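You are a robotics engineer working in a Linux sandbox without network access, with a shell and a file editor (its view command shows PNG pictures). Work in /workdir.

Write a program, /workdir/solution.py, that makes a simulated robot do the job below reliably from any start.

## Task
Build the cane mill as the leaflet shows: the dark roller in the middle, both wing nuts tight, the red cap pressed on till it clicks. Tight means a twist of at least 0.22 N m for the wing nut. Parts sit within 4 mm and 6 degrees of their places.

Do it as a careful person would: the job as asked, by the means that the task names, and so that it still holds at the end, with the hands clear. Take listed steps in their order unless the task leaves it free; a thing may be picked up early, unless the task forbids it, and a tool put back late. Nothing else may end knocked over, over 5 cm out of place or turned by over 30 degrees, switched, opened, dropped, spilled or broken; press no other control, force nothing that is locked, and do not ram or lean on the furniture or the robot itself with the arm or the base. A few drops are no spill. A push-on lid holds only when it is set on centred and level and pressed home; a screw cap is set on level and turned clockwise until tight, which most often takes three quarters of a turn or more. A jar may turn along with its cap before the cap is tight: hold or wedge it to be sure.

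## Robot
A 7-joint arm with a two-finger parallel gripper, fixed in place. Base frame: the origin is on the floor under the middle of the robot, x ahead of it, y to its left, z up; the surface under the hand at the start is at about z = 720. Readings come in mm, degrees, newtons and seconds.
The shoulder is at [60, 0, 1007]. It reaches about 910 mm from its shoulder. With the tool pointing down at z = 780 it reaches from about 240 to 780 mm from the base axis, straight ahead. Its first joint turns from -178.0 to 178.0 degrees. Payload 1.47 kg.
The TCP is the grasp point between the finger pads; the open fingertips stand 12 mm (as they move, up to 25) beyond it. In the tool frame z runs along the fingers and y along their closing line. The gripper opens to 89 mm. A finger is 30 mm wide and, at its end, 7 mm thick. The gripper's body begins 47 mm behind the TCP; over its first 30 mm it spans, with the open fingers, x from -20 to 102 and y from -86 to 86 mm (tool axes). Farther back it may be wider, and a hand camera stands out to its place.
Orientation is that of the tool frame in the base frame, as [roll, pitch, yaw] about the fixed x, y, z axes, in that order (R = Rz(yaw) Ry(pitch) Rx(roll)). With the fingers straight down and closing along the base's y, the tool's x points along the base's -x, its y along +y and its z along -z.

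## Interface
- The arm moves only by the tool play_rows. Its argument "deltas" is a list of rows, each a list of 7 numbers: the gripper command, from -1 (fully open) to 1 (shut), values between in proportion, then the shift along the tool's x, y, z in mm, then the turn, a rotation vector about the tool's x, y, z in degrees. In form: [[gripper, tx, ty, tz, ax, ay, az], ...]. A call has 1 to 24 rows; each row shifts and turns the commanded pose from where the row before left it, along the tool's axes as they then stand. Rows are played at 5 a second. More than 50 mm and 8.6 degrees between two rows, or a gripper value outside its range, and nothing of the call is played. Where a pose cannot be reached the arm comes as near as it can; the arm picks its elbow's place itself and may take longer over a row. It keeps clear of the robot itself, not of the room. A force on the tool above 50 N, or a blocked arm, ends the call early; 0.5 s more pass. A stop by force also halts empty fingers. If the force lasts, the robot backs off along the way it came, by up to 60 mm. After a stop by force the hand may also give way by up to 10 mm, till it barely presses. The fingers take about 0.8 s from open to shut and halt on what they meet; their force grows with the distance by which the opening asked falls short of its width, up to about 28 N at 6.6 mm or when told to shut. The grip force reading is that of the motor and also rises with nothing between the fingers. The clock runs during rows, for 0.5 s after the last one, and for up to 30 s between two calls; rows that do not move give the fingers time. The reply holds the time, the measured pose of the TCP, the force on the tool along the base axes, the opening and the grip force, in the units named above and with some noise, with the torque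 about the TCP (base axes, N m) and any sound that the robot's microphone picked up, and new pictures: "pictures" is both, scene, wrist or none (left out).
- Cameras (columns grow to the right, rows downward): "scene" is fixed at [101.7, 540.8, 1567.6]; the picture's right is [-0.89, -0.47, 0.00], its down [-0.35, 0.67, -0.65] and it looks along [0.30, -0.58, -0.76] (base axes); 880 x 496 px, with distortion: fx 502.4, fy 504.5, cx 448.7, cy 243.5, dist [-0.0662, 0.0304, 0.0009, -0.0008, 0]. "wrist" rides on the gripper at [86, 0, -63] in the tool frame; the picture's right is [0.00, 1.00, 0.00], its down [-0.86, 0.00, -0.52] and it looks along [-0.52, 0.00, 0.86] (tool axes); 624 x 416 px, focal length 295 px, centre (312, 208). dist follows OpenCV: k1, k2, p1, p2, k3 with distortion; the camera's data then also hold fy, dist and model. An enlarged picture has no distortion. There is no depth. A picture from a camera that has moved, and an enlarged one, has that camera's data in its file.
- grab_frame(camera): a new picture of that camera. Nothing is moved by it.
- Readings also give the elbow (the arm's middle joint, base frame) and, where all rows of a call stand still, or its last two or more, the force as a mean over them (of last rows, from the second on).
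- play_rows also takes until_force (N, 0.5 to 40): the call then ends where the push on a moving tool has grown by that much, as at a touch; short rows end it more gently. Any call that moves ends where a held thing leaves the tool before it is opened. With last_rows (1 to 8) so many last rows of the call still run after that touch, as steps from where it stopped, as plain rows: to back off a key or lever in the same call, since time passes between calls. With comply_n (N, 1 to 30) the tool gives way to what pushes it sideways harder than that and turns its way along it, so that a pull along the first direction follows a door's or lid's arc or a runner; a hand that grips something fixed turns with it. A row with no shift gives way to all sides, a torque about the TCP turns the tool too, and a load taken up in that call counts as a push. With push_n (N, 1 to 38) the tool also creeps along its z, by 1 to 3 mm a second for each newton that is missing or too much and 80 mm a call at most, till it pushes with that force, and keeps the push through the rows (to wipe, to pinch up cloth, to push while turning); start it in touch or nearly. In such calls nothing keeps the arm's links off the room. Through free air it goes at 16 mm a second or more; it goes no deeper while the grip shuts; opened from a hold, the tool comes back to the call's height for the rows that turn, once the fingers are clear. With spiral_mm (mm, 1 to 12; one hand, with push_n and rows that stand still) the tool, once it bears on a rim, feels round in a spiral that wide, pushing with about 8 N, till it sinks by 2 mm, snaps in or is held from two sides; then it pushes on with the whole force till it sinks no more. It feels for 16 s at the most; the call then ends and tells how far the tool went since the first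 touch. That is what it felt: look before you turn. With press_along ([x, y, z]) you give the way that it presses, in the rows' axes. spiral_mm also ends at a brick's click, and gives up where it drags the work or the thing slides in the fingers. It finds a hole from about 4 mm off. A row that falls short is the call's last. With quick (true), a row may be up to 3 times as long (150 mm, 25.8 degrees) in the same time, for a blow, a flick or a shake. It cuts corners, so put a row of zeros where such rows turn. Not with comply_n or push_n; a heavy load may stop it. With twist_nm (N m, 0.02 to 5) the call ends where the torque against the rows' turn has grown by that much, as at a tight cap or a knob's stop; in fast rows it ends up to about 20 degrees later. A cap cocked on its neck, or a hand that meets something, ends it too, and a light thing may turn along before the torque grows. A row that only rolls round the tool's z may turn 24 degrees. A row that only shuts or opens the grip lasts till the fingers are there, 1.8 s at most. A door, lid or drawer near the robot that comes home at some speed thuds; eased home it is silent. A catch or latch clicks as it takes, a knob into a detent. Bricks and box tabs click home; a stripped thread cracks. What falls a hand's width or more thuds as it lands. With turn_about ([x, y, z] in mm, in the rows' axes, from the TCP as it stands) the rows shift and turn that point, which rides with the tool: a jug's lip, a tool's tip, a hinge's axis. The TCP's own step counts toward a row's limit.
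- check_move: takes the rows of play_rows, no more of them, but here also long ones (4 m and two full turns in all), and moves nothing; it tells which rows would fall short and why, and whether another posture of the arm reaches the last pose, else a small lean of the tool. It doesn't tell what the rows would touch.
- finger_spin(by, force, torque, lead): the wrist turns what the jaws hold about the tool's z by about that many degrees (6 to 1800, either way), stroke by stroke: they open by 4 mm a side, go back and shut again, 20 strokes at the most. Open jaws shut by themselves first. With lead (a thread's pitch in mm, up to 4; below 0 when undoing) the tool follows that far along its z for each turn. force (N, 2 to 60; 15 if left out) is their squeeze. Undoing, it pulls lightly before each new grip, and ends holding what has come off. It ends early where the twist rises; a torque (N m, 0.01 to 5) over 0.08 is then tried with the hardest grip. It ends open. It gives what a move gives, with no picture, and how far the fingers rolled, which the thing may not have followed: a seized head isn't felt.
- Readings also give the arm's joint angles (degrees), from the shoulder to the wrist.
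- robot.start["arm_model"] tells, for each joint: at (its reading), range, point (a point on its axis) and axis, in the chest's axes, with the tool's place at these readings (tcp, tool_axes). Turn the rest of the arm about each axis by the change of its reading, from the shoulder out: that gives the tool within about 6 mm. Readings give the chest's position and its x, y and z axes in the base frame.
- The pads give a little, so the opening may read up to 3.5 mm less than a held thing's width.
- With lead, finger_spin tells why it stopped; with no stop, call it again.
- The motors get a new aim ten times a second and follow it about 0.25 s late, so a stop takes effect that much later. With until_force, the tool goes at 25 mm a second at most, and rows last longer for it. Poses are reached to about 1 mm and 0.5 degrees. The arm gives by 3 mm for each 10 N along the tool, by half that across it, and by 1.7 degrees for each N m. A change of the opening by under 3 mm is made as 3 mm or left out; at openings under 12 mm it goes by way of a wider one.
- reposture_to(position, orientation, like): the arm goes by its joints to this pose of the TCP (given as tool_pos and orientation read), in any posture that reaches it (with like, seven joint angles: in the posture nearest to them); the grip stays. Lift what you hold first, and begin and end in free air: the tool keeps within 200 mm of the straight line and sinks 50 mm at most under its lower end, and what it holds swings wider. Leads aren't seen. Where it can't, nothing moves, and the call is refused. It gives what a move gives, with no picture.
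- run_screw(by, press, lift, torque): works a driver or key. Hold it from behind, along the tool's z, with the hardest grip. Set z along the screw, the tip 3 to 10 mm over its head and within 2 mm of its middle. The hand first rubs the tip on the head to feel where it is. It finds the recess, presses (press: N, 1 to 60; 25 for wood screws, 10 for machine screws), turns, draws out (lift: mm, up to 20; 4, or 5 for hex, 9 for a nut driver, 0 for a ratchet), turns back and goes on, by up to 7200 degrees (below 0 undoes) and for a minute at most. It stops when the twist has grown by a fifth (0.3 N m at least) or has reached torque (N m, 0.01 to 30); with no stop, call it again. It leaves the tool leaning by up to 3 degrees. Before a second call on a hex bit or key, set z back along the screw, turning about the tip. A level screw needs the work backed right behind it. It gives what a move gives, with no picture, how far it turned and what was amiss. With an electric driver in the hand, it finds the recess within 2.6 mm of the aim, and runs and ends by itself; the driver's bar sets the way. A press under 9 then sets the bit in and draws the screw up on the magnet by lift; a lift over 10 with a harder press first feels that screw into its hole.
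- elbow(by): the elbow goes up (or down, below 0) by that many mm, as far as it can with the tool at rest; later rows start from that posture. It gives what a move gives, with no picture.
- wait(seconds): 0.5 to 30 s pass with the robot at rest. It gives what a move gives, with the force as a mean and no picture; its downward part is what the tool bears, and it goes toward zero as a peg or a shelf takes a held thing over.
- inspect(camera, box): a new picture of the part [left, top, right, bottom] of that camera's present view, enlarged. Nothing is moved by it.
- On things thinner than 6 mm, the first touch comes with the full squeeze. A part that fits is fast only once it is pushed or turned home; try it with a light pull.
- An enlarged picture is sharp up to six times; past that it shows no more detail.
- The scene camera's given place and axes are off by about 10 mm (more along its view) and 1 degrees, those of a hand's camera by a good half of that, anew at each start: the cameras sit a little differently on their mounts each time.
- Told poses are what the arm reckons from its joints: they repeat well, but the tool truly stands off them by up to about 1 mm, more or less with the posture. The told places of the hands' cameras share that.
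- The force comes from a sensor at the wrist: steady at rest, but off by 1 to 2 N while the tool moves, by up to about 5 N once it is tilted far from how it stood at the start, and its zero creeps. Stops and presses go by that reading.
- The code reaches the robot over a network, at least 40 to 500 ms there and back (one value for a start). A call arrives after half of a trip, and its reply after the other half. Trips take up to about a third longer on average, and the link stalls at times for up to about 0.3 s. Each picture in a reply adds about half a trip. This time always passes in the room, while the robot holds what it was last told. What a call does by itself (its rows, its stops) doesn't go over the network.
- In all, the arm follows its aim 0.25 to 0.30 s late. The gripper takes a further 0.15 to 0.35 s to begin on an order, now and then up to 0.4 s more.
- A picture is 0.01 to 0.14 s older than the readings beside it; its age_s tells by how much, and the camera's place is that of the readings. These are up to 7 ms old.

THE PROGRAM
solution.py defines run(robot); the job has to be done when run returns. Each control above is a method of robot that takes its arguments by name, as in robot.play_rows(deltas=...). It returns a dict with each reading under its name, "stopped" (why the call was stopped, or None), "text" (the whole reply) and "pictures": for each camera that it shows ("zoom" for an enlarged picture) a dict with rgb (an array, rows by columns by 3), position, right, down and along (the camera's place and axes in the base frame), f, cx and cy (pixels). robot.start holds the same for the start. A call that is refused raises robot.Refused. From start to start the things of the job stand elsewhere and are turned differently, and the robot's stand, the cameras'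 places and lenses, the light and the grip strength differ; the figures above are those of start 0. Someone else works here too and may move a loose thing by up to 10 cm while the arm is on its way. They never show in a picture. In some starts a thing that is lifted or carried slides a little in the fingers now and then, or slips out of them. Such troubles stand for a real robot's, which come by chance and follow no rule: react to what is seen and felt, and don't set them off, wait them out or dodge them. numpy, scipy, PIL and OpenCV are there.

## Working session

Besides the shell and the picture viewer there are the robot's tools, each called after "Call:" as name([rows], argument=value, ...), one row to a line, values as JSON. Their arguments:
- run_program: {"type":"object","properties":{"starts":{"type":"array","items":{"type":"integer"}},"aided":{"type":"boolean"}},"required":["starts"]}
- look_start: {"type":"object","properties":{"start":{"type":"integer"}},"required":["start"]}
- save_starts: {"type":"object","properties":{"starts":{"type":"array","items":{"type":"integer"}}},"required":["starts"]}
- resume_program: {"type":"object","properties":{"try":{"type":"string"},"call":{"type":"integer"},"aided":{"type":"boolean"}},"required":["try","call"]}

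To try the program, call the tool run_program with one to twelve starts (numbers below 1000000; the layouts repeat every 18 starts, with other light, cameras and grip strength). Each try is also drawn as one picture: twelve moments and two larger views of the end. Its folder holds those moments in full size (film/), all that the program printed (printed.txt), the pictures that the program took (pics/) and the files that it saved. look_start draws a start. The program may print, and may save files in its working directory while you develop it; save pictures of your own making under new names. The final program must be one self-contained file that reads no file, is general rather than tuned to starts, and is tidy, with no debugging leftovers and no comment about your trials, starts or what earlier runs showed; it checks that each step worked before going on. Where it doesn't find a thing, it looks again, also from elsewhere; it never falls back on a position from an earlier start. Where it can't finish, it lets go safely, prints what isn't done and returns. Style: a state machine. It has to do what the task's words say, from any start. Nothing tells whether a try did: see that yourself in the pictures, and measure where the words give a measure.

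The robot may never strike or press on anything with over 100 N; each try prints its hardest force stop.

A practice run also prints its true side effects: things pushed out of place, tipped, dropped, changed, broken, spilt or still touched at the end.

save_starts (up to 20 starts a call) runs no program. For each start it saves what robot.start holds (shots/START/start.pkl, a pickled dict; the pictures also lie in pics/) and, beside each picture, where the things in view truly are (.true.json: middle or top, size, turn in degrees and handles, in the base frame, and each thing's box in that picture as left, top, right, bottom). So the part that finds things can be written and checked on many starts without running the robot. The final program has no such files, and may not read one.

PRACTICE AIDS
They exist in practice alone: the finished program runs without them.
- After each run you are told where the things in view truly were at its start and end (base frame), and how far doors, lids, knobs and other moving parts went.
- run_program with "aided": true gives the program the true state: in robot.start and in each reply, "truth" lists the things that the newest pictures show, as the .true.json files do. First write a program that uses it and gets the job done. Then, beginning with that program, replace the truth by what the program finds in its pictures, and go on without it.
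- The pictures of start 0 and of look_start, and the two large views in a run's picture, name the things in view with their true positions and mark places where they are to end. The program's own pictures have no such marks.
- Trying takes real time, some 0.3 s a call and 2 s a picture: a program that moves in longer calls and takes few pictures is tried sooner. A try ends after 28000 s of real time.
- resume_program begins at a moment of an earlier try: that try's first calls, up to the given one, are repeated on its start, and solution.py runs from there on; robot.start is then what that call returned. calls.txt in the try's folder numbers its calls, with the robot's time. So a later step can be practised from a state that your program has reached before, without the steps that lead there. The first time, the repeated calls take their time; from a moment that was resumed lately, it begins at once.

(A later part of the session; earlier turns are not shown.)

```bash
cd /workdir/dev; cat src/30_vision* src/35_finding*
```

```text
# --------------------------------------------------------------------------------------
# Pictures, and the fitting of shapes to their edges
# --------------------------------------------------------------------------------------

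EDGE_STEP = 0.025       # slope of the tones per pixel that counts as half an edge


def sample(image, uv):
    """Bilinear samples of an image at pixel places uv (..., 2)."""
    flat = uv.reshape(-1, 2).astype(np.float32)
    padded = np.resize(flat, (-(-len(flat) // 512) * 512, 2)).reshape(-1, 512, 2)
    values = cv2.remap(image, padded, None, cv2.INTER_LINEAR, borderMode=cv2.BORDER_REPLICATE)
    return values.reshape(padded.shape[0] * 512, -1)[:len(flat)].reshape(*uv.shape[:-1], -1)


class View:
    """A picture of the hand's camera, with the pose of the tool that took it."""

    def __init__(self, picture, hand_eye, opening):
        self.rgb = np.asarray(picture["rgb"])
        self.f = picture["f"]
        self.centre = np.array([picture["cx"], picture["cy"]]) - 0.5
        axes = np.c_[picture["right"], picture["down"], picture["along"]]
        told = pose(picture["position"], Rotation.from_matrix(axes).as_matrix())
        self.tool = told @ inverse(NOMINAL_HAND_EYE)
        self.hand_eye, self.opening = hand_eye, opening
        light = np.log(cv2.GaussianBlur(self.rgb.astype(np.float32), (0, 0), 0.9) + 14.0)
        r, g, b = cv2.split(light)
        self.tones = cv2.merge([(r + g + b) / 3, 1.5 * (r - g), 1.2 * (g - b)])
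        self._ridges = {}

    @property
    def camera(self):
        return self.tool @ self.hand_eye

    def pixels(self, in_camera):
        return self.centre + self.f * in_camera[..., :2] / np.maximum(in_camera[..., 2:], 1.0)

    def project(self, points):
        return self.pixels(apply(inverse(self.camera), points))

    def contains(self, uv, border=3):
        height, width = self.rgb.shape[:2]
        return np.all((uv > border) & (uv < (width - border, height - border)), axis=-1)

    def scale(self, point):
        """Pixels per mm at a point."""
        return self.f / max(apply(inverse(self.camera), point)[2], 30.0)

    def on_level(self, uv, z):
        """Where the rays through these pixels meet the level z."""
        rays = np.c_[(np.atleast_2d(uv) - self.centre) / self.f, np.ones(len(np.atleast_2d(uv)))]
        rays, eye = rays @ self.camera[:3, :3].T, self.camera[:3, 3]
        return eye + rays * ((z - eye[2]) / np.minimum(rays[:, 2:], -1e-3))

    def silhouette(self, shape, T, paint=None):
        """The pixels that a shape covers, or those of its solids that have this paint."""
        mask = np.zeros(self.rgb.shape[:2], np.uint8)
        for solid in shape.solids:
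            if paint in (None, solid.paint):
                uv = np.clip(self.project(apply(T, solid.corners)), -20000, 20000)
                cv2.fillConvexPoly(mask, cv2.convexHull(np.round(uv).astype(np.int32)), 1)
        return mask

    def hidden(self, points, others):
        """Which points the fingers or the other things, as (shape, pose) pairs, hide."""
        hidden = np.zeros(len(points), bool)
        for shape, T in [(finger_shape(self.opening, 1.0), self.tool), *others]:
            back = inverse(T)
            hidden |= shape.hides(apply(back, points), apply(back, self.camera[:3, 3]))
        return hidden

    def outline(self, shape, T, others=(), most=500):
        """Points and directions (in the shape's frame) of its edges that this view shows."""
        edges = shape.edges[shape.seen_edges(apply(inverse(T), self.camera[:3, 3]))]
        edges = edges[self.contains(self.project(apply(T, edges[:, :3])))]
        edges = edges[np.linspace(0, len(edges) - 1, min(most, len(edges))).astype(int)]
        edges = edges[~self.hidden(apply(T, edges[:, :3]), others)]
        return edges[:, :3], edges[:, 3:6]

    def shows(self, shape, T, others=()):
        """The share of a shape that is in the picture and not hidden by something else."""
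        points = apply(T, shape.samples[::max(1, len(shape.samples) // 40)])
        return float(np.mean(self.contains(self.project(points)) & ~self.hidden(points, others)))

    def normals(self, in_camera, directions):
        along = self.pixels(in_camera + 0.1 * directions) - self.pixels(in_camera)
        return unit(along)[..., ::-1] * (1, -1)

    def ridges(self, blur):
        """For eight directions, how much each pixel looks like an edge across it."""
        blur = max(1, int(round(blur)))
        if blur not in self._ridges:
            gx, gy = (cv2.Sobel(self.tones, -1, *d, scale=1 / 8) for d in ((1, 0), (0, 1)))
            xx, xy, yy = (gx * gx).sum(2), (gx * gy).sum(2), (gy * gy).sum(2)
            power = np.hypot(xx - yy, 2 * xy)
            strength, direction = power / (power + EDGE_STEP ** 2), np.arctan2(2 * xy, xx - yy)
            grow = cv2.getStructuringElement(cv2.MORPH_ELLIPSE, (blur | 1, blur | 1))
            layers = [strength * np.maximum(np.cos(direction - k * np.pi / 4), 0) ** 2
                      for k in range(8)]
            self._ridges[blur] = np.array([cv2.GaussianBlur(cv2.dilate(m, grow), (0, 0), blur / 2)
                                           for m in layers])
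        return self._ridges[blur]

    def edge_scores(self, points, directions, poses, blur):
        """For each pose, how well the outline lies on edges of the picture (0 to 1)."""
        T = (inverse(self.camera) @ poses).astype(np.float32)
        R = T[:, :3, :3].transpose(0, 2, 1)
        at = points.astype(np.float32) @ R + T[:, None, :3, 3]
        uv, n = self.pixels(at), self.normals(at, directions.astype(np.float32) @ R)
        layer = np.round(np.arctan2(n[..., 1], n[..., 0]) * 8 / np.pi).astype(int) % 8
        inside = self.contains(uv, 1)
        u, v = np.moveaxis(np.round(uv * inside[..., None]).astype(int), -1, 0)
        return np.where(inside, self.ridges(blur)[layer, v, u], 0.2).mean(1)

    def nearest_edges(self, uv, n, reach):
        """Along each normal: the offset of the likeliest edge, and its strength (0 to 1)."""
        steps = np.arange(-int(2 * reach + 3), int(2 * reach + 3) + 1)
        line = uv[:, None] + n[:, None] * steps[:, None]
        side = (n[:, ::-1] * (1.5, -1.5))[:, None]
        tones = sum(sample(self.tones, line + k * side) for k in (-1, 0, 1)) / 3
        slope = np.linalg.norm(tones[:, 2:] - tones[:, :-2], axis=2) / 2
        before, here, after = slope[:, :-2], slope[:, 1:-1], slope[:, 2:]
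        peak = (here >= before) & (here > after)
        offset = steps[2:-2] + 0.5 * (before - after) / np.minimum(before - 2 * here + after, -1e-6)
        strength = peak * here ** 2 / (here ** 2 + EDGE_STEP ** 2)
        best = np.argmax(strength * here ** 0.25 * np.exp(-0.5 * (offset / reach) ** 2), axis=1)
        pick = np.arange(len(uv)), best
        return np.where(peak[pick], offset[pick], 0.0), strength[pick]


def settle_on_edges(sightings, spread, reach):
    """Find the unknowns that lay outlines on the pictures' edges.

    A sighting is (view, points, directions, place), where place(unknowns) gives the pose of
    the outline in the camera. The unknowns are expected within spread of zero, and the
    outlines within reach (mm) of their edges. Returns the unknowns and, for each sighting,
    the share of its outline that lies on an edge.
    """
    spread = np.asarray(spread, float)
    unknowns, nudges = np.zeros(len(spread)), np.eye(len(spread)) * 0.01
    for now in np.r_[np.geomspace(max(reach, 0.3), 0.3, 6), 0.3, 0.3]:
        H, g, support = np.diag(spread ** -2), -unknowns / spread ** 2, []
        for view, points, directions, place in sightings:
            if len(points) < 5:
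                support.append(0.0)
                continue
            T = place(unknowns)
            at = apply(T, points)
            uv, n = view.pixels(at), view.normals(at, directions @ T[:3, :3].T)
            scale = view.f / np.median(at[:, 2])
            width = max(now * scale, 1.2)
            offset, strength = view.nearest_edges(uv, n, width)
            J = np.array([np.sum((view.pixels(apply(place(unknowns + d), points)) - uv) * n, 1)
                          for d in nudges]).T / 0.01
            weight = strength / (1 + (offset / width) ** 2) ** 2
            weight *= min(1.0, 150 / len(points)) / width ** 2
            H, g = H + J.T @ (J * weight[:, None]), g + J.T @ (weight * offset)
            support.append(float(np.mean(strength * (np.abs(offset) < 1.5 * width))))
        unknowns = unknowns + np.linalg.solve(H, g)
    return unknowns, support


def nudged(T, axes, about, six):
    """T shifted (mm) and turned (degrees) along the given axes, about a point."""
    return shifted(turned(T, axes @ six[3:], about), axes @ six[:3])


def fit_pose(views, shape, T, spread, others=(), reach=1.5, axes=np.eye(3), about=None):
    """Refine a pose; spread holds how far it may shift and turn along the axes."""
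    free = np.flatnonzero(spread)
    about = apply(T, shape.middle) if about is None else about
    spreads = np.asarray(spread, float)[free]

    def moved(unknowns):
        return nudged(T, axes, about, np.eye(6)[:, free] @ unknowns)

    sightings = [(v, *v.outline(shape, T, others), lambda u, back=inverse(v.camera): back @ moved(u))
                 for v in views]
    unknowns, support = settle_on_edges(sightings, spreads, reach)
    counts = [len(s[1]) for s in sightings]
    return moved(unknowns), float(np.dot(support, counts) / max(sum(counts), 1))


def best_of(views, shape, T, poses, step, others=(), doubts=0.0):
    """Of poses near T that are a step (mm) apart: the best edge score less its doubt, and that pose."""
    total, count = np.zeros(len(poses)), 0
    for view in views:
        points, directions = view.outline(shape, T, others, most=160)
        if len(points) > 10:
            blur = step * view.scale(apply(T, shape.middle))
            total += len(points) * view.edge_scores(points, directions, np.asarray(poses), blur)
            count += len(points)
    scores = total / max(count, 1) - doubts
    return (scores.max(), poses[scores.argmax()]) if count else (0.0, T)


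def search_pose(views, shape, T, span, step, yaws=(0.0,), others=()):
    """The best pose on a level grid round T."""
    ticks = np.arange(-np.ceil(span / step), np.ceil(span / step) + 1) * step
    shifts = np.array([(x, y, 0) for x in ticks for y in ticks if np.hypot(x, y) <= span + step])
    found = []
    for yaw in yaws:
        start = turned(T, UP * yaw, apply(T, shape.middle))
        poses = np.repeat(start[None], len(shifts), 0)
        poses[:, :3, 3] += shifts
        found.append(best_of(views, shape, start, poses, step, others))
    return max(found, key=lambda f: f[0])[1]


# --------------------------------------------------------------------------------------
# Finding things: colours suggest places, edges confirm them
# --------------------------------------------------------------------------------------

# Ranges of lightness, warmth and greenness, measured from those of the table.
PAINTS = {
    "table": ((-0.9, 0.4), (-0.09, 0.13), (-0.045, 0.06)),
    "red": ((-1.7, 0.3), (0.55, 2.5), (-2.5, -0.55)),
    "plate": ((-1.5, -0.2), (0.28, 0.8), (-0.55, -0.1)),
    "yellow": ((-1.4, 0.3), (0.1, 0.5), (0.48, 2.5)),
    "brass": ((-1.3, 0.4), (0.1, 0.5), (0.11, 0.5)),
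    "wood": ((-0.68, 0.3), (0.14, 0.42), (-0.1, 0.11)),
    "dark": ((-1.5, -0.5), (0.04, 0.32), (-0.17, 0.05)),
    "black": ((-2.5, -0.5), (-0.22, 0.04), (-0.2, 0.0)),
    "steel": ((-0.85, 0.8), (-0.17, 0.2), (-0.3, -0.05)),
    "paper": ((-0.9, 0.6), (-0.15, 0.15), (-0.3, -0.045)),
}
SOFTNESS = (0.06, 0.015, 0.012)
CELL = 4.0
MAP_X, MAP_Y = np.arange(140.0, 920.0, CELL), np.arange(-760.0, 760.0, CELL)
SEARCH_RADIUS = 130.0


def colours(view):
    light, warmth, green_over_blue = cv2.split(view.tones)
    return cv2.merge([light, warmth, green_over_blue - warmth])


def warp_to_map(view, image, z):
    """A picture as it falls on the map's cells at the level z."""
    cells = np.array([[CELL, 0, MAP_X[0]], [0, CELL, MAP_Y[0]], [0, 0, z], [0, 0, 1]])
    lens = np.array([[view.f, 0, view.centre[0]], [0, view.f, view.centre[1]], [0, 0, 1]])
    return cv2.warpPerspective(image, lens @ (inverse(view.camera) @ cells)[:3],
                               (len(MAP_X), len(MAP_Y)), flags=cv2.INTER_LINEAR | cv2.WARP_INVERSE_MAP)


def cells_near(point, radius):
    return np.hypot(*np.meshgrid(MAP_X - point[0], MAP_Y - point[1])) < radius


def table_hue(views):
    """The commonest hue in the middle of the workplace."""
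    x, y = np.meshgrid(MAP_X, MAP_Y)
    middle = (np.abs(x - 480) < 170) & (np.abs(y) < 400)
    tones = np.vstack([warp_to_map(v, colours(v), TABLE)[middle] for v in views])
    return np.median(tones[tones[:, 0] > np.median(tones[tones[:, 0] > 3, 0]), 1:], axis=0)


def rack_holes(rack):
    return [rack.pose @ pose((0, k * RACK_PITCH, 6.5)) for k in (-1, 0, 1)]


def holder_slot(holder):
    return holder.pose @ pose((0, 0, 4.6))


def best_views(views, shape, T, others=(), most=4, least=0.0):
    """The views that show most of a shape, the sharper ones first."""
    shown = np.array([v.shows(shape, T, others) for v in views])
    usable = np.flatnonzero(shown > max(0.6 * shown.max(), least))
    ranks = [-shown[i] - 0.05 * views[i].scale(T[:3, 3]) for i in usable]
    return [views[i] for i in usable[np.argsort(ranks)][:most]]


class Finder:
    """Looks for things in a set of views; what it knows already is left out of the search."""

    def __init__(self, views, hue, known=(), table=None):
        self.views, self.known, self.maps = views, [], {}
        self.paints = [self._paints(v, hue) for v in views]
        self.free = [dict.fromkeys(PAINTS, 1 - v.silhouette(finger_shape(v.opening, 4.0), v.tool))
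                     for v in views]
        self.table = self._table_outline() if table is None else table
        corners = np.round((self.table - (MAP_X[0], MAP_Y[0])) / CELL).astype(np.int32)
        self.on_table = cv2.fillConvexPoly(np.zeros((len(MAP_Y), len(MAP_X)), np.uint8), corners, 1) > 0
        for thing in known:
            self.explain(thing)

    @staticmethod
    def _paints(view, hue):
        """For each paint, how well each pixel fits it (0 to 255), judged by the table round it."""
        coarse = colours(view)[4::8, 4::8]
        bare = np.all(np.abs(coarse[..., 1:] - hue) < (0.09, 0.035), axis=2)
        bare &= coarse[..., 0] > coarse[..., 0].mean() - 0.3
        usual = np.array([np.median(coarse[bare, 0] if bare.any() else coarse[..., 0]), *hue], np.float32)
        near = cv2.GaussianBlur(np.float32(np.dstack([coarse - usual, bare]) * bare[..., None]),
                                (0, 0), view.f / 90)
        ground = cv2.resize(usual + near[..., :3] / (near[..., 3:] + 0.1), view.rgb.shape[1::-1])
        tones, shares = cv2.split(colours(view) - ground), {}
        for paint, ranges in PAINTS.items():
            inside = np.minimum.reduce([np.minimum(tone - low, high - tone) / soft
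< truncated lines 302-308 >
...  labels, count = ndimage.label(bare)
        if not count:
            raise Trouble("the table was not seen")
        cells = np.argwhere(labels == np.argmax(np.bincount(labels.ravel())[1:]) + 1)[:, ::-1]
        return cv2.boxPoints(cv2.minAreaRect(np.float32(cells))) * CELL + (MAP_X[0], MAP_Y[0])

    def explain(self, thing):
        """Leave a thing's own paints, and those that may be taken for them, out of the search."""
        self.known.append(thing)
        alike = {"wood": {"dark", "brass"}, "yellow": {"brass", "wood"}, "brass": {"wood", "dark"},
                 "black": {"steel"}, "steel": {"black"}, "plate": {"dark"}, "paper": set(PAINTS)}
        for view, free in zip(self.views, self.free):
            for own in {s.paint for s in thing.kind.shape.solids}:
                covered = cv2.dilate(view.silhouette(*thing.body, own), np.ones((5, 5), np.uint8))
                for paint in {own, *alike.get(own, ())}:
                    free[paint] = free[paint] & ~covered
        self.maps.clear()

    def level(self, paint, z, blobs=False):
        """For each cell at the level z, the share of the views in which it has this paint.

        With blobs, whatever is wider than a part is left out.
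        """
        if (paint, z) not in self.maps:
            total = sum(warp_to_map(v, cv2.merge([p[paint] * f[paint], 255 * f[paint]]), z) / np.float32(255)
                        for v, p, f in zip(self.views, self.paints, self.free))
            self.maps[paint, z] = total[..., 0] / (total[..., 1] + 0.15)
        share = self.maps[paint, z]
        return cv2.morphologyEx(share, cv2.MORPH_TOPHAT, np.ones((17, 17))) if blobs else share

    def colour_scores(self, kind, R, yaws):
        """How well level cuts through a resting thing match the colours, by yaw and cell."""
        shape = kind.shape
        T, reach = resting(shape, R), int(shape.radius / CELL) + 4
        ticks = np.arange(-reach, reach + 1) * CELL
        grid = np.stack(np.meshgrid(ticks, ticks), -1).reshape(-1, 2)
        scores, weight = np.zeros((len(yaws), len(MAP_Y), len(MAP_X)), np.float32), 0
        for z in [z for z in TABLE + np.array([3, 10, 20, 36, 55, 75]) if z < heights((shape, T))[1]]:
            points = apply(inverse(T), np.c_[grid, np.full(len(grid), z)])
            away = shape.distance(points).reshape(len(ticks), -1)
            rim = (away > 3) & (away < 10)
            for paint in {s.paint for s in shape.solids}:
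                cut = Shape([s for s in shape.solids if s.paint == paint]).distance(points, holes=True)
                cut = cut.reshape(away.shape) < 0.5
                if cut.any():
                    kernel = np.float32(cut - 0.6 * rim * cut.sum() / rim.sum())
                    share = self.level(paint, z, blobs=kind in (NUTS, STRAINERS))
                    for score, yaw in zip(scores, yaws):
                        spin = cv2.getRotationMatrix2D((reach, reach), -yaw, 1)
                        score += cv2.filter2D(share, -1, cv2.warpAffine(kernel, spin, kernel.shape))
                    weight += cut.sum()
        return scores / weight

    def guesses(self, kind, rests, region, most):
        """Likely poses on the table, as (colour score, pose), in groups that share a place."""
        options = []
        for R in rests:
            period = kind.period if abs(R[2, 2]) > 0.99 else 360
            yaws = np.arange(0, period if period > 90 else 1, max(7.5, 600 / kind.shape.radius))
            if kind is MILL:        # its spout faces the robot
                yaws = np.arange(-40.0, 41.0, 4.0)
            scores = self.colour_scores(kind, R, yaws) * region
            options.append((R, scores.max(0), yaws[scores.argmax(0)]))
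        best, groups = np.max([o[1] for o in options], axis=0), []
        while len(groups) < most and best.max() > 0.1:
            peak = np.unravel_index(best.argmax(), best.shape)
            near = cells_near((MAP_X[peak[1]], MAP_Y[peak[0]]), max(24.0, 0.5 * kind.shape.radius))
            group = []
            for R, scores, yaws in options:
                row, column = cell = np.unravel_index((scores * near).argmax(), best.shape)
                if scores[cell] > 0.65 * best[peak]:
                    T = resting(kind.shape, turn(UP * yaws[cell]) @ R, MAP_X[column], MAP_Y[row])
                    group.append((float(scores[cell]), T))
                scores[near] = 0
            groups.append(group)
            best[near] = 0
        return groups

    def seats(self, kind, region):
        """Guesses that the colour maps cannot give: in the rack, in the strainer's holder."""
        if kind is STRAINERS:
            found = [(1.0, holder_slot(t)) for t in self.known if t.kind is BLOCK]
        else:
            holes = [T for t in self.known if t.kind is STAND and kind in (KINGS, PALES) for T in rack_holes(t)]
            found = [(self.paint_share(kind, T), T) for T in holes]
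        return [[seat] for seat in found if (region & cells_near(seat[1][:2, 3], 20)).any()]

    def paint_share(self, kind, T):
        """How much of a thing's main solid shows its paint."""
        masks = [v.silhouette(Shape(kind.shape.solids[:1]), T) > 0 for v in self.views]
        shown = np.concatenate([p[kind.paint][m] for p, m in zip(self.paints, masks)])
        return float(shown.sum() / 255 / max(len(shown), 1))

    def blobs(self, kind, region, most):
        """The middles of the clearest blobs of a kind's paint, at any height."""
        levels = TABLE + np.arange(3.0, 200.0, 6.0)
        volume = np.array([self.level(kind.paint, z, blobs=True) ** 2 for z in levels])
        volume = ndimage.gaussian_filter(volume, 1.5, mode="nearest") * region
        found = []
        while len(found) < most and volume.max() > 0.06:
            level, row, column = np.unravel_index(volume.argmax(), volume.shape)
            point = np.array([MAP_X[column], MAP_Y[row], levels[level]])
            free = min([point[2] - TABLE] + [t.kind.shape.nearest(apply(inverse(t.pose), [point]), 99)
                                             for t in self.known])
            if -3 < free < kind.shape.radius:
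                found.append(point)
                volume[:, cells_near(point, 40)] = 0
            volume[max(level - 4, 0):level + 5, cells_near(point, 24)] = 0
        return found

    def fitness(self, kind, views, poses, blur):
        """For poses turned any way: how well a sketch of the thing lies on edges, round its paint."""
        directions, sketches = kind.shape.sketches
        body, total = Shape([s for s in kind.shape.solids if s.paint == kind.paint]), 0
        inner = np.random.default_rng(0).uniform(body.corners.min(0), body.corners.max(0), (600, 3))
        inner = inner[body.distance(inner, holes=True) < 0][:30]
        R, origins = poses[:, :3, :3], poses[:, :3, 3]
        for view in views:
            eyes = np.einsum("nji,nj->ni", R, view.camera[:3, 3] - origins) - kind.shape.middle
            sketch = sketches[directions.query(unit(eyes))[1]]
            total += view.edge_scores(sketch[..., :3], sketch[..., 3:], poses, blur * view.scale(origins[0]))
            uv = view.project(inner @ R.transpose(0, 2, 1) + origins[:, None])
            total += sample(self.paints[self.views.index(view)][kind.paint], uv).mean((1, 2)) / 500
        return total

    def anyhow(self, kind, point):
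        """Likely poses for a thing near a point, which may lie on or lean against something else."""
        shape, dice = kind.shape, np.random.default_rng(0)
        views = best_views(self.views, shape, pose(point - shape.middle), [t.body for t in self.known], 3)
        if len(views) < 2:
            return []
        R = Rotation.random(2000, random_state=dice).as_matrix()
        middles = point + dice.normal(size=(len(R), 3)) * shape.radius / 4
        for blur, keep in ((5, 2000), (5, 1000), (4, 500), (4, 300), (3, 200), (3, 120), (2, 80), (2, 50), (2, 16)):
            step = dice.normal(size=(len(R), 8 + 3000 // len(R), 6)) * blur * 0.7
            step[:, 0] = 0
            poses = np.tile(np.eye(4), (*step.shape[:2], 1, 1))
            swing = turn(step[..., 3:].reshape(-1, 3) * 60 / shape.radius).reshape(*step.shape[:2], 3, 3)
            poses[..., :3, :3] = swing @ R[:, None]
            poses[..., :3, 3] = middles[:, None] + step[..., :3] - poses[..., :3, :3] @ shape.middle
            scores = self.fitness(kind, views, poses.reshape(-1, 4, 4), blur).reshape(step.shape[:2])
            best = poses[np.arange(len(R)), scores.argmax(1)][np.argsort(-scores.max(1))[:keep]]
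            R, middles = best[:, :3, :3], best[:, :3, :3] @ shape.middle + best[:, :3, 3]
        return [(1.0, turned(T, T[:3, 0] * 180, middle) if kind.reversible and T[2, 2] < 0 else T)
                for T, middle in zip(best, middles)]

    def confirm(self, kind, T, views, on_table):
        """Lay a guess on the edges. Returns the pose and the share of its outline that is there."""
        shape, others = kind.shape, [t.body for t in self.known]
        support = 0.0
        if on_table:
            if abs(T[2, 2]) > 0.99 and kind.period in (0, 90):
                yaws = np.arange(0, max(kind.period, 1), 7.5)
            else:
                yaws = np.linspace(-1, 1, 7) * max(4.0, 500 / shape.radius)
            span = max(10.0, shape.radius / 10)
            T = search_pose(views, shape, T, span, span / 5, yaws, others)
            T, support = fit_pose(views, shape, T, (3, 3, 0, 0, 0, 4), others, reach=span / 5)
        if kind.grips:      # a loose part may lean on something
            free, free_support = fit_pose(views, shape, T, (3, 3, 4, 5, 5, 4), others, reach=3.5)
            if free_support > support + 0.05 and self.borne((shape, free)):
                return free, free_support - 0.03
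        return T, support

    def borne(self, body):
        """Whether a body rests on the table or on something known."""
        low = heights(body)[0] - TABLE
        return abs(low) < 3 or low > 0 and any(gap(body, t.body, 3) < 3 for t in self.known)

    def clashes(self, thing):
        """Whether a thing would lie in one that is known."""
        points = apply(thing.pose, thing.kind.shape.edges[::5, :3])
        return any(np.mean(t.kind.shape.distance(apply(inverse(t.pose), points), holes=True) < -1.5) > 0.1
                   or t.kind is thing.kind and np.linalg.norm(t.middle - thing.middle) < 18
                   for t in self.known)

    def rate(self, kind, group, on_table=True):
        """Score the guesses for one place; the one that accounts for more edges counts for more."""
        others = [t.body for t in self.known]
        views = best_views(self.views, kind.shape, group[0][1], others) if group else []
        if not views:
            return []
        fits = [self.confirm(kind, T, views, on_table) for _, T in group]
        edges = np.array([1 + sum(len(v.outline(kind.shape, T, others, 5000)[0]) for v in views) for T, _ in fits])
        return [(0.45 + (support - 0.45) * share + min(colour - 0.3, 0)
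                 + 0.03 * (abs(T[2, 2] - kind.rests[0][2, 2]) < 0.05), Thing(kind, T))
                for (colour, _), (T, support), share in zip(group, fits, edges / edges.max())]

    def find(self, kind, count, rests, near=None, least=0.58):
        """Up to so many things of a kind, which are known from then on.

        Near a given point, things are also looked for that do not lie on the table.
        """
        region = self.on_table if near is None else self.on_table & cells_near(near, SEARCH_RADIUS)
        ranked, sure, seats = [], 0, self.seats(kind, region)
        groups = seats + self.guesses(kind, rests, region, count + 3)
        for group in sorted(groups, key=lambda g: -max(colour for colour, _ in g)):
            if sure < count:
                bonus = 0.15 * any(group is seat for seat in seats)
                rated = [(score + bonus, thing) for score, thing in self.rate(kind, group)]
                ranked += [r for r in rated if not self.clashes(r[1])]
                sure += any(r[0] > 0.77 and r in ranked for r in rated)
        if sure < count and near is not None and kind.grips:
            for point in self.blobs(kind, region, 2):
                ranked += self.rate(kind, self.anyhow(kind, point), on_table=False)
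        found = []
        for score, thing in sorted(ranked, key=lambda r: -r[0]):
            if len(found) < count and score > least and not self.clashes(thing):
                found.append(thing)
                self.explain(thing)
        return found


def find_leaflet(views, mill):
    """The leaflet leans on its stand somewhere behind the mill."""
    T = search_pose(views, LEAFLET, mill.pose @ pose((170, 0, 0)), 140, 8, (-12, -8, -4, 0, 4, 8, 12))
    T = search_pose(views, LEAFLET, T, 16, 3, (-3, -2, -1, 0, 1, 2, 3))
    return Thing(SHEET, fit_pose(views, LEAFLET, T, (4, 4, 0, 0, 0, 2), reach=4)[0])


def calibrate(views, mill):
    """How the camera really sits on the hand and where the mill is, from close views of its base.

    Returns the camera's pose on the hand, the mill's pose and how much of its outline is there.
    """
    spread = np.array([6, 6, 6, 0.7, 0.7, 0.7, 10, 10, 1])

    def poses(unknowns):
        return (nudged(hand_eye, np.eye(3), hand_eye[:3, 3], unknowns[:6]),
                nudged(mill, np.eye(3), mill[:3, 3], np.r_[unknowns[6:8], 0, 0, 0, unknowns[8]]))

    def in_camera(unknowns, view):
        camera, base = poses(unknowns)
        return inverse(view.tool @ camera) @ base

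    def misfit(unknowns):
        errors = [(v.pixels(apply(in_camera(unknowns, v), marks)) - uv).ravel() / v.scale(mill[:3, 3])
                  for v, uv in zip(views, seen)]
        return np.concatenate([*errors, unknowns / spread])

    hand_eye, marks = views[0].hand_eye, np.c_[rect(-30, 30, -70, 70), np.full(4, 40)]
    for span, lifts in ((26, range(-24, 25, 8)), (10, range(-8, 9, 4))):
        seen = []
        for view in views:      # each view for itself first: the told camera may be far off
            view.hand_eye, ray = hand_eye, unit(view.camera[:3, 3] - mill[:3, 3])
            starts = [search_pose([view], BASE, shifted(mill, ray * lift), span, 2, (-2, 0, 2))
                      for lift in lifts]
            T = best_of([view], BASE, mill, starts, 2)[1]
            T, _ = fit_pose([view], BASE, T, (3, 3, 5, 0.5, 0.5, 1), reach=3)
            seen.append(view.project(apply(T, marks)))
        hand_eye, mill = poses(least_squares(misfit, np.zeros(len(spread)), loss="cauchy").x)
    for reach in (2.0, 0.8):
        for view in views:
            view.hand_eye = hand_eye
        sightings = [(v, *v.outline(BASE, mill), functools.partial(in_camera, view=v)) for v in views]
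        unknowns, support = settle_on_edges(sightings, spread, reach)
        hand_eye, mill = poses(unknowns)
    return hand_eye, mill, float(np.mean(support))
```

```bash
cd /workdir/dev; cat src/40_arm* src/45_planning*
```

```text
# --------------------------------------------------------------------------------------
# The arm
# --------------------------------------------------------------------------------------

SHOULDER = np.array([60.0, 0.0, 1007.0])
FULL_OPENING = 88.8
TOOL_DOWN = np.diag([-1.0, 1.0, -1.0])


def polar_pose(azimuth, radius, z, lean_out, lean_left, spin):
    """A tool pose about the shoulder. With no spin the camera is on the outer side."""
    around = turn(UP * azimuth)
    R = around @ turn((lean_left, -lean_out, 0)) @ turn(UP * (180 - spin)) @ TOOL_DOWN
    return pose(around @ (radius, 0, z) + SHOULDER * (1, 1, 0), R)


def polar_of(T):
    out = T[:3, 3] - SHOULDER
    R = turn(UP * -heading(out)) @ T[:3, :3]
    lean = unit(np.cross(-UP, R[:, 2])) * angle_between(-UP, R[:, 2])
    spin = wrap(-heading(turn(-lean) @ R[:, 0]))
    return np.array([heading(out), np.hypot(*out[:2]), T[2, 3], -lean[1], lean[0], spin])


def between(a, b, step=40.0, turn_step=8.0):
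    """Poses on the straight way from a (left out) to b."""
    shift, rotvec = b[:3, 3] - a[:3, 3], turn_of(b[:3, :3] @ a[:3, :3].T)
    count = int(np.ceil(max(np.linalg.norm(shift) / step, np.linalg.norm(rotvec) / turn_step, 1)))
    return [pose(a[:3, 3] + t * shift, turn(t * rotvec) @ a[:3, :3])
            for t in np.arange(1, count + 1) / count]


def round_about(a, b, step=40.0, turn_step=7.0):
    """Poses from a (left out) round the shoulder to b, never across the wrist's end stop."""
    ends = polar_of(a), polar_of(b)
    fine = [polar_pose(*p) for p in np.linspace(*ends, 9)]
    need = max(max(np.linalg.norm(q[:3, 3] - p[:3, 3]) / step,
                   np.linalg.norm(turn_of(p[:3, :3].T @ q[:3, :3])) / turn_step)
               for p, q in zip(fine, fine[1:]))
    return [polar_pose(*p) for p in np.linspace(*ends, int(8 * need) + 2)[1:]]


class Kinematics:
    """Joint angles for tool poses, with the elbow kept up."""

    def __init__(self, start):
        model, chest = start["arm_model"], start["chest position"]
        self.at, self.axes = np.array(model["at"]), unit(model["axis"])
        self.points = np.add(model["point"], chest)
        self.tool = pose(np.add(model["tcp"], chest), np.array(model["tool_axes"]).T)
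        self.low, self.high = (np.array(model["range"]) + (10, -10)).T
        self.low[[1, 3]], self.high[3] = (-45.0, 33.0), 179.0   # not far back, stretched or folded

    def forward(self, q):
        """Tool poses, and the joints' points and axes, for rows of joint angles."""
        T, points, axes = np.tile(np.eye(4), (len(q), 1, 1)), [], []
        for point, axis, angles in zip(self.points, self.axes, (q - self.at).T):
            points.append(T[:, :3, :3] @ point + T[:, :3, 3])
            axes.append(T[:, :3, :3] @ axis)
            joint = np.tile(np.eye(4), (len(q), 1, 1))
            joint[:, :3, :3] = turn(angles[:, None] * axis)
            joint[:, :3, 3] = point - joint[:, :3, :3] @ point
            T = T @ joint
        return T @ self.tool, np.stack(points, 1), np.stack(axes, 1)

    def solve(self, poses, near=None):
        """Joint angles, the joints' points, and whether each pose is reached."""
        poses = np.asarray(poses)
        q = np.array([(p[0], 20, 0, 100, 0, 60 - p[3], p[5]) if near is None else near
                      for p in map(polar_of, poses)])
        ease = np.array([1, 1, 0.15, 1, 1, 1, 1])
        for _ in range(25):
            q = np.clip(q, self.low, self.high)
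            T, points, axes = self.forward(q)
            error = np.c_[(poses[:, :3, 3] - T[:, :3, 3]) / 300,
                          np.radians(turn_of(poses[:, :3, :3] @ T[:, :3, :3].transpose(0, 2, 1)))]
            if np.abs(error).max() < 1e-3:
                break
            J = np.concatenate([np.cross(axes, T[:, None, :3, 3] - points) / 300, axes], axis=2)
            J = J * ease[:, None]
            gain = np.linalg.solve(J.transpose(0, 2, 1) @ J + 1e-3 * np.eye(6), error[..., None])
            step = np.degrees(J @ gain)[..., 0] * ease
            q = q + step / np.maximum(1, np.abs(step).max(1, keepdims=True) / 20)
        return q, points, np.abs(error).max(1) < 4e-3


class Arm:
    """The robot's controls, in terms of tool poses."""

    def __init__(self, robot):
        self.robot, self.reply = robot, robot.start
        self.kinematics = Kinematics(robot.start)
        self.hand_eye = NOMINAL_HAND_EYE
        self.aim, self.jaws = self.tool, FULL_OPENING       # the pose and the opening asked
        self.adrift = False     # whether the robot has changed the aim by itself, to keep a push
        self.clicked = False

    @property
    def tool(self):
        R = Rotation.from_euler("xyz", self.reply["orientation"], degrees=True).as_matrix()
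        return pose(self.reply["tool_pos"], R)

    @property
    def opening(self):
        return self.reply["width"]

    @property
    def force(self):
        return np.array(self.reply["contact_force"])

    @property
    def twist(self):
        """The torque against a clockwise turn about the upright."""
        return self.reply["wrist_torque"][2]

    @property
    def joints(self):
        return np.array(self.reply["joint angles"])

    def call(self, control, **arguments):
        try:
            self.reply = getattr(self.robot, control)(**arguments)
        except self.robot.Refused as refusal:
            raise Trouble(f"{control} was refused: {refusal}") from None
        self.clicked |= "click" in self.reply["text"]
        return self.reply["stopped"]

    def step_to(self, goal):
        """The row that takes the aim to a pose. The robot counts in tenths of a mm; so does the aim."""
        step = inverse(self.aim) @ goal
        shift, rotvec = np.round(step[:3, 3], 1), np.round(turn_of(step[:3, :3]), 2)
        self.aim = self.aim @ pose(shift, turn(rotvec))
        return [*shift.tolist(), *rotvec.tolist()]

    def follow(self, poses, rest=0, **options):
        """Move through poses and rest for some rows; returns why it was stopped, if it was."""
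        goals, grip = [*poses, *[None] * rest], 1 - 2 * self.jaws / FULL_OPENING
        for first in range(0, len(goals), 24):
            path, rows = [self.aim], []
            for goal in goals[first:first + 24]:
                rows.append([grip, *([0.0] * 6 if goal is None else self.step_to(goal))])
                path.append(self.aim)
            self.aim = path[0]
            stopped = self.call("play_rows", deltas=rows, **options)
            self.aim = path[-1]
            if stopped and "row's line" in stopped:
                fine = [T for a, b in zip(path, path[1:]) for T in between(a, b, 0.5, 0.5)]
                self.aim = min(fine, key=lambda T: sum(self.miss(T)))
            elif stopped or "push_n" in options:
                self.aim, self.adrift = self.tool, not stopped
            elif self.adrift and np.linalg.norm(self.force) < 2:
                self.aim, self.adrift = self.tool, False
            if stopped:
                return stopped
        return None

    def move(self, goal, step=40.0, rest=0, **options):
        return self.follow(between(self.aim, goal, step), rest, **options)

    def miss(self, goal):
        """How far (mm, degrees) the tool is from a pose."""
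        return (float(np.linalg.norm(goal[:3, 3] - self.tool[:3, 3])),
                float(np.linalg.norm(turn_of(goal[:3, :3].T @ self.tool[:3, :3]))))

    def set_jaws(self, opening):
        self.jaws = float(np.clip(opening, 0.0, FULL_OPENING))
        self.follow([], rest=3)

    def reposture(self, goal, joints=None):
        """Go by the joints to a pose high above the table, with the elbow up."""
        joints = self.kinematics.solve([goal])[0][0] if joints is None else joints
        angles = Rotation.from_matrix(goal[:3, :3]).as_euler("xyz", degrees=True)
        try:
            stopped = self.call("reposture_to", position=goal[:3, 3].tolist(), orientation=angles.tolist(),
                                like=joints.tolist())
        except Trouble:
            return self.follow(round_about(self.aim, goal), rest=2)
        self.aim = self.tool if stopped else goal
        return stopped

    def look(self, window=None):
        """A view from the hand's camera, enlarged to a window of its picture if one is given."""
        if window is None:
            picture = self.robot.grab_frame(camera="wrist")["pictures"]["wrist"]
        else:
            box_ = [int(round(v)) for v in window]
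            picture = self.robot.inspect(camera="wrist", box=box_)["pictures"]["zoom"]
        return View(picture, self.hand_eye, self.opening)

    def look_at(self, points, margin=12.0):
        """A view enlarged to some points, with a margin (mm) round them."""
        lens = self.robot.start["pictures"]["wrist"]
        size = np.array(lens["rgb"].shape[1::-1])
        seen = apply(inverse(self.tool @ self.hand_eye), points)
        scale = lens["f"] / np.maximum(seen[:, 2:], 30.0)
        uv = (lens["cx"], lens["cy"]) + seen[:, :2] * scale
        low, high = (uv - margin * scale).min(0).clip(0, size), (uv + margin * scale).max(0).clip(0, size)
        span = size * np.clip(((high - low) / size).max(), 1 / 5, 1)
        corner = np.clip((low + high - span) / 2, 0, size - span)
        return self.look([*corner, *(corner + span)])


# --------------------------------------------------------------------------------------
# Planning: where the hand fits, and how to hold a part
# --------------------------------------------------------------------------------------

HOVER = 90.0            # the hand comes straight down on a part from this height
STEEPEST = 61.0         # the most that the tool may lean
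LEAN_COST = 0.06        # for each degree


@dataclass(eq=False)
class Hold:
    """A way to hold a part: the tool's pose in the part's frame."""
    grip: Grip
    tool: np.ndarray
    cost: float
    straight: bool          # fit to build the part in with


@dataclass(eq=False)
class Way:
    """How the tool leaves a pose: straight up to a corner, and on to a pose over everything."""
    corner: np.ndarray
    top: np.ndarray
    joints: np.ndarray      # at the top


@dataclass(eq=False)
class Plan:
    """Take a thing with the tool at pick, and let go of it with the tool at drop."""
    thing: Thing
    hold: Hold
    pick: np.ndarray
    opening: float
    drop: np.ndarray
    cost: float


@functools.lru_cache(maxsize=None)
def holds(kind):
    found = []
    swings = [0, 180] + [s * t for s in SIDES for t in (10, 20, 33, 45, 57, 70, 80, 90, 105, 123, 135, 150)]
    for rank, grip in enumerate(kind.grips):
        inward = -UP if grip.across[2] == 0 else Y
        frame = np.c_[np.cross(grip.across, inward), grip.across, inward]
        phases = range(0, kind.period or 1, 15 if grip.round else 180)
        for phase, swing, bite, side in itertools.product(phases, swings, grip.bites, (0, 5, -5, 9, -9)):
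            if side == 0 or swing % 90:
                tool = (pose(grip.at, turn(UP * phase) @ frame @ turn(Y * swing))
                        @ pose((side, 0, bite - fingertip(grip.width))))
                cost = 2 * min(rank, 1) + 0.4 * (grip.bites[0] - bite) + 0.15 * abs(side)
                found.append(Hold(grip, tool, cost, rank == 0 and swing == 0))
    return found


def copies(T, period):
    """The poses that come to the same for a thing with this period."""
    return [T @ pose(yaw=yaw) for yaw in range(0, 360, period or 15)]


def leans(hold, places):
    """How far the tool leans with a hold on a part at each place; endless if it is too far or too low."""
    upward = (places @ hold.tool)[:, 2]
    angles = np.degrees(np.arccos(np.clip(-upward[:, 2], -1, 1)))
    lowest = (upward[:, :3] @ finger_shape(hold.grip.width).corners.T).min(1) + upward[:, 3]
    return np.where((angles < STEEPEST) & (lowest > TABLE + 1.1), angles, np.inf)


class World:
    """The things on the table, and the room that they leave for the arm."""

    def __init__(self, kinematics):
        self.kinematics, self.things, self.table = kinematics, [], None
        self.failed_holds = []
        self.picks = {}         # by thing and hold, as far as they have been worked out

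    def all(self, kind):
        return [t for t in self.things if t.kind is kind]

    def loose(self, kind=None):
        return [t for t in self.things if t.kind.grips and not t.built_in and kind in (None, t.kind)]

    def movable(self):
        return [t for t in self.things if not t.built_in and t.kind not in (MILL, SHEET)]

    def missing(self):
        return [k for k in (STAND, BLOCK, *PARTS) if len(self.all(k)) < k.count]

    def without(self, *things):
        return [t for t in self.things if t not in things]

    @staticmethod
    def clearance(body, things, most):
        return min([most] + [gap(body, t.body, most) for t in things])

    def posture(self, tools, near=None):
        """Joint angles for poses that follow each other, with the wrist and forearm clear; or None."""
        near = self.kinematics.solve(tools[:1])[0][0] if near is None else near
        angles, joints, reached = self.kinematics.solve(tools, near)
        if not reached.all() or np.abs(np.diff(angles, axis=0)).max(initial=0) > 45:
            return None
        line = np.vstack([np.r_[np.linspace(j[3], j[5], 12), np.linspace(j[5], apply(tool, UP * -190), 5)]
                          for j, tool in zip(joints, tools)])
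        if line[:, 2].min() < TABLE + 75 or any(
                t.kind.shape.nearest(apply(inverse(t.pose), line), 75) < 75 for t in self.things):
            return None
        return angles

    def ceiling(self):
        """The level over which the arm may go by its joints, sinking as it may."""
        return max([TABLE + 160] + [heights(t.body)[1] for t in self.things if t.kind is not SHEET]) + 65

    def vantage(self, point, out, left):
        """A tool pose over everything from which the camera sees a point, looking so far out and left."""
        azimuth, radius = polar_of(pose(point))[:2]
        z = self.ceiling() + 20
        out = np.clip(out, *np.degrees(np.arctan2((radius - 620, radius - 400), z + 95 - point[2])))
        tool = polar_pose(azimuth, 0, 0, 31 + out, left, 0)
        camera = tool @ NOMINAL_HAND_EYE
        tool = shifted(tool, point - camera[:3, 3])
        return shifted(tool, camera[:3, 2] * (z - tool[2, 3]) / camera[2, 2])

    def way_up(self, tool, rise, things, load=None, near=None):
        """A way from a pose, straight up by rise at least; load is a body in the tool's frame."""
        bodies = [(finger_shape(40.0), pose()), (hand_shape(FULL_OPENING), pose())] + [load] * bool(load)
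        full = max(rise, self.ceiling() - min(heights((shape, tool @ T))[0] for shape, T in bodies))
        azimuth, radius, z, *attitude = polar_of(tool)
        radii = sorted({float(np.clip(radius, 300, 600)), 600, 540, 470, 400}, key=lambda r: abs(r - radius))
        for r, up in itertools.product(radii, (full, (full + rise) / 2, rise)):
            corner, top = shifted(tool, UP * up), polar_pose(azimuth, r, z + full, *attitude)
            angles = self.posture([tool, *between(tool, corner, 60), *between(corner, top, 60)], near)
            if angles is not None and all(self.clearance((shape, at @ T), things, 12) >= 12
                                          for at in between(corner, top, 20) for shape, T in bodies):
                return Way(corner, top, angles[-1])
        return None

    def crowding(self, tool, openings, part, things):
        """A cost for how tight it is for the hand round a part (a body) and over it; None if it does not fit."""
        fixed = [t for t in things if t.built_in or t.kind is MILL]
        loose = [t for t in things if t not in fixed]
        hand, cost = hand_shape(max(openings)), 0.0
        if heights((hand, tool))[0] < TABLE + 6 or gap((hand, tool), (ROBOT_COLUMN, pose()), 30) < 30:
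            return None
        if gap((hand, tool), part, 4) < 4 or gap((finger_shape(min(openings) + 3), tool), part, 0.3) < 0.3:
            return None
        limits = [(hand, things, 4, 20)]
        for fingers in map(finger_shape, openings):
            limits += [(fingers, fixed, 0.8, 4), (fingers, loose, 1.5, 8)]
            if heights((fingers, tool))[0] < TABLE + 1.1:
                return None
        for shape, near, least, ample in limits:
            room = self.clearance((shape, tool), near, ample)
            if room < least:
                return None
            cost += 2 * (1 - room / ample) ** 2
        for z in range(15, 200, 20):
            if any(self.clearance((shape, shifted(tool, UP * z)), near, least) < least
                   for shape, near, least, _ in limits):
                return None
        return cost

    def best_pose(self, kind, hold, places, things, plays, rise):
        """The cheapest (cost, tool, opening) for a hold on a part at one of the places, or None."""
        costs = LEAN_COST * leans(hold, places)
        places, costs = places[np.isfinite(costs)], costs[np.isfinite(costs)]
        tools = places @ hold.tool
        q, _, reached = self.kinematics.solve(tools)
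        costs += (q[:, 6] / 150) ** 4 + 2 * (np.abs(q[:, 5]) < 12) + np.where(reached, 0, np.inf)
        best, budget, load = None, np.inf, (kind.shape, inverse(hold.tool))
        for k, (rank, play) in itertools.product(np.argsort(costs), enumerate(plays)):
            if costs[k] + rank < budget:
                openings = hold.grip.width, min(hold.grip.width + 2 * play, FULL_OPENING)
                tight = self.crowding(tools[k], openings, (kind.shape, places[k]), things)
                if tight is None or costs[k] + rank + tight >= budget:
                    continue
                if self.way_up(tools[k], rise, things, load):
                    best = costs[k] + rank + tight, tools[k], openings[1]
                    budget = best[0] - 0.3
                else:
                    costs[k] = np.inf
        return best

    def transfer(self, thing, places, rise=HOVER, straight=False, budget=30.0):
        """The cheapest plan that takes a thing to one of the places, or None."""
        kind, others, best = thing.kind, self.without(thing), None
        sources, places = np.array(copies(thing.pose, kind.period)), np.array(places)
        costs = {hold: hold.cost + 3 * self.failed_holds.count(hold)
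                 for hold in holds(kind) if hold.straight or not straight}
        least = {hold: cost + LEAN_COST * (leans(hold, sources).min() + leans(hold, places).min())
                 for hold, cost in costs.items()}
        for hold in sorted(least, key=least.get):
            if least[hold] >= budget:
                break
            if (thing, hold) not in self.picks:
                self.picks[thing, hold] = self.best_pose(kind, hold, sources, others, (8, 4), HOVER)
            pick = self.picks[thing, hold]
            drop = pick and self.best_pose(kind, hold, places, others, (3.5,), rise)
            if drop and costs[hold] + pick[0] + drop[0] < budget:
                best = Plan(thing, hold, pick[1], pick[2], drop[1], costs[hold] + pick[0] + drop[0])
                budget = best.cost - 0.5
        return best

    def free_spots(self, thing, most=4):
        """Places on the table with much room round them, well within reach."""
        spots = np.array([polar_pose(azimuth, radius, TABLE, 0, 0, 0)[:3, 3]
                          for azimuth in range(-66, 67, 3) for radius in range(350, 620, 20)])
        inside = np.array([cv2.pointPolygonTest(np.float32(self.table), tuple(s[:2]), True) for s in spots])
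        room = np.min([cKDTree(apply(t.pose, t.kind.shape.samples)[:, :2]).query(spots[:, :2])[0]
                       for t in self.without(thing)], axis=0)
        score = np.minimum(np.minimum(room, inside), 140) - 0.02 * np.linalg.norm(spots - thing.middle, axis=1)
        score[np.minimum(room, inside - 20) < thing.kind.shape.radius / 2 + 25] = -np.inf
        chosen = []
        while len(chosen) < most and np.isfinite(score.max()):
            chosen.append(spots[score.argmax()])
            score[np.linalg.norm(spots - chosen[-1], axis=1) < 100] = -np.inf
        return chosen

    def stages(self, thing):
        """Sets of places from which a thing may be easier to build in, the most promising first."""
        kind, shape, spots = thing.kind, thing.kind.shape, self.free_spots(thing)

        def on_table(*ways):
            for x, y, _ in spots:
                yield [resting(shape, turn(UP * yaw) @ R, x, y) for yaw in range(0, 360, 15) for R in ways]

        def tilted(angle):
            return [turn(axis * s * angle) for s in SIDES for axis in ((X, Y) if kind.period else (Y,))]

        if kind in (KINGS, PALES):
            yield [P for rack in self.all(STAND) for T in rack_holes(rack) for P in copies(T, 0)
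                   if self.clearance((shape, T), self.without(thing, rack), 10) >= 10]
        if kind is STRAINERS:
            for holder in self.all(BLOCK):      # into its slot, or else across its top
                top = heights(holder.body)[1]
                yield copies(holder_slot(holder), 180) * (thing.tilt > 10)
                yield [resting(shape, holder.pose[:3, :3] @ turn(UP * 90 * s) @ turn(X * 90),
                               *holder.middle[:2], top) for s in SIDES] * (thing.middle[2] < top - 3)
        else:
            yield from on_table(np.eye(3))
        if kind.rights and thing.tilt > kind.rights:
            yield from on_table(*tilted(kind.rights))
        yield from on_table(*(tilted(90) if kind.period in (0, 90) else tilts(90, -90)))
        yield from on_table(thing.pose[:3, :3])

    def plan_for(self, step, goal):
        """A plan that builds a part in, or else one that brings it nearer to that; and which it is."""
        self.picks, parts, best = {}, self.loose(step.kind), None
        places = copies(shifted(goal, UP * step.release), 0 if step.kind is NUTS else step.kind.period)
        for part in parts:
            best = self.transfer(part, places, step.entries[0] + 15, True, best.cost if best else 12) or best
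        if best:
            return best, True
        for stage in itertools.zip_longest(*map(self.stages, parts)):
            for part, places in zip(parts, stage):
                best = places and self.transfer(part, places, budget=best.cost if best else 30) or best
            if best:
                return best, False
        raise Trouble(f"the {step.kind.name} cannot be taken")
```

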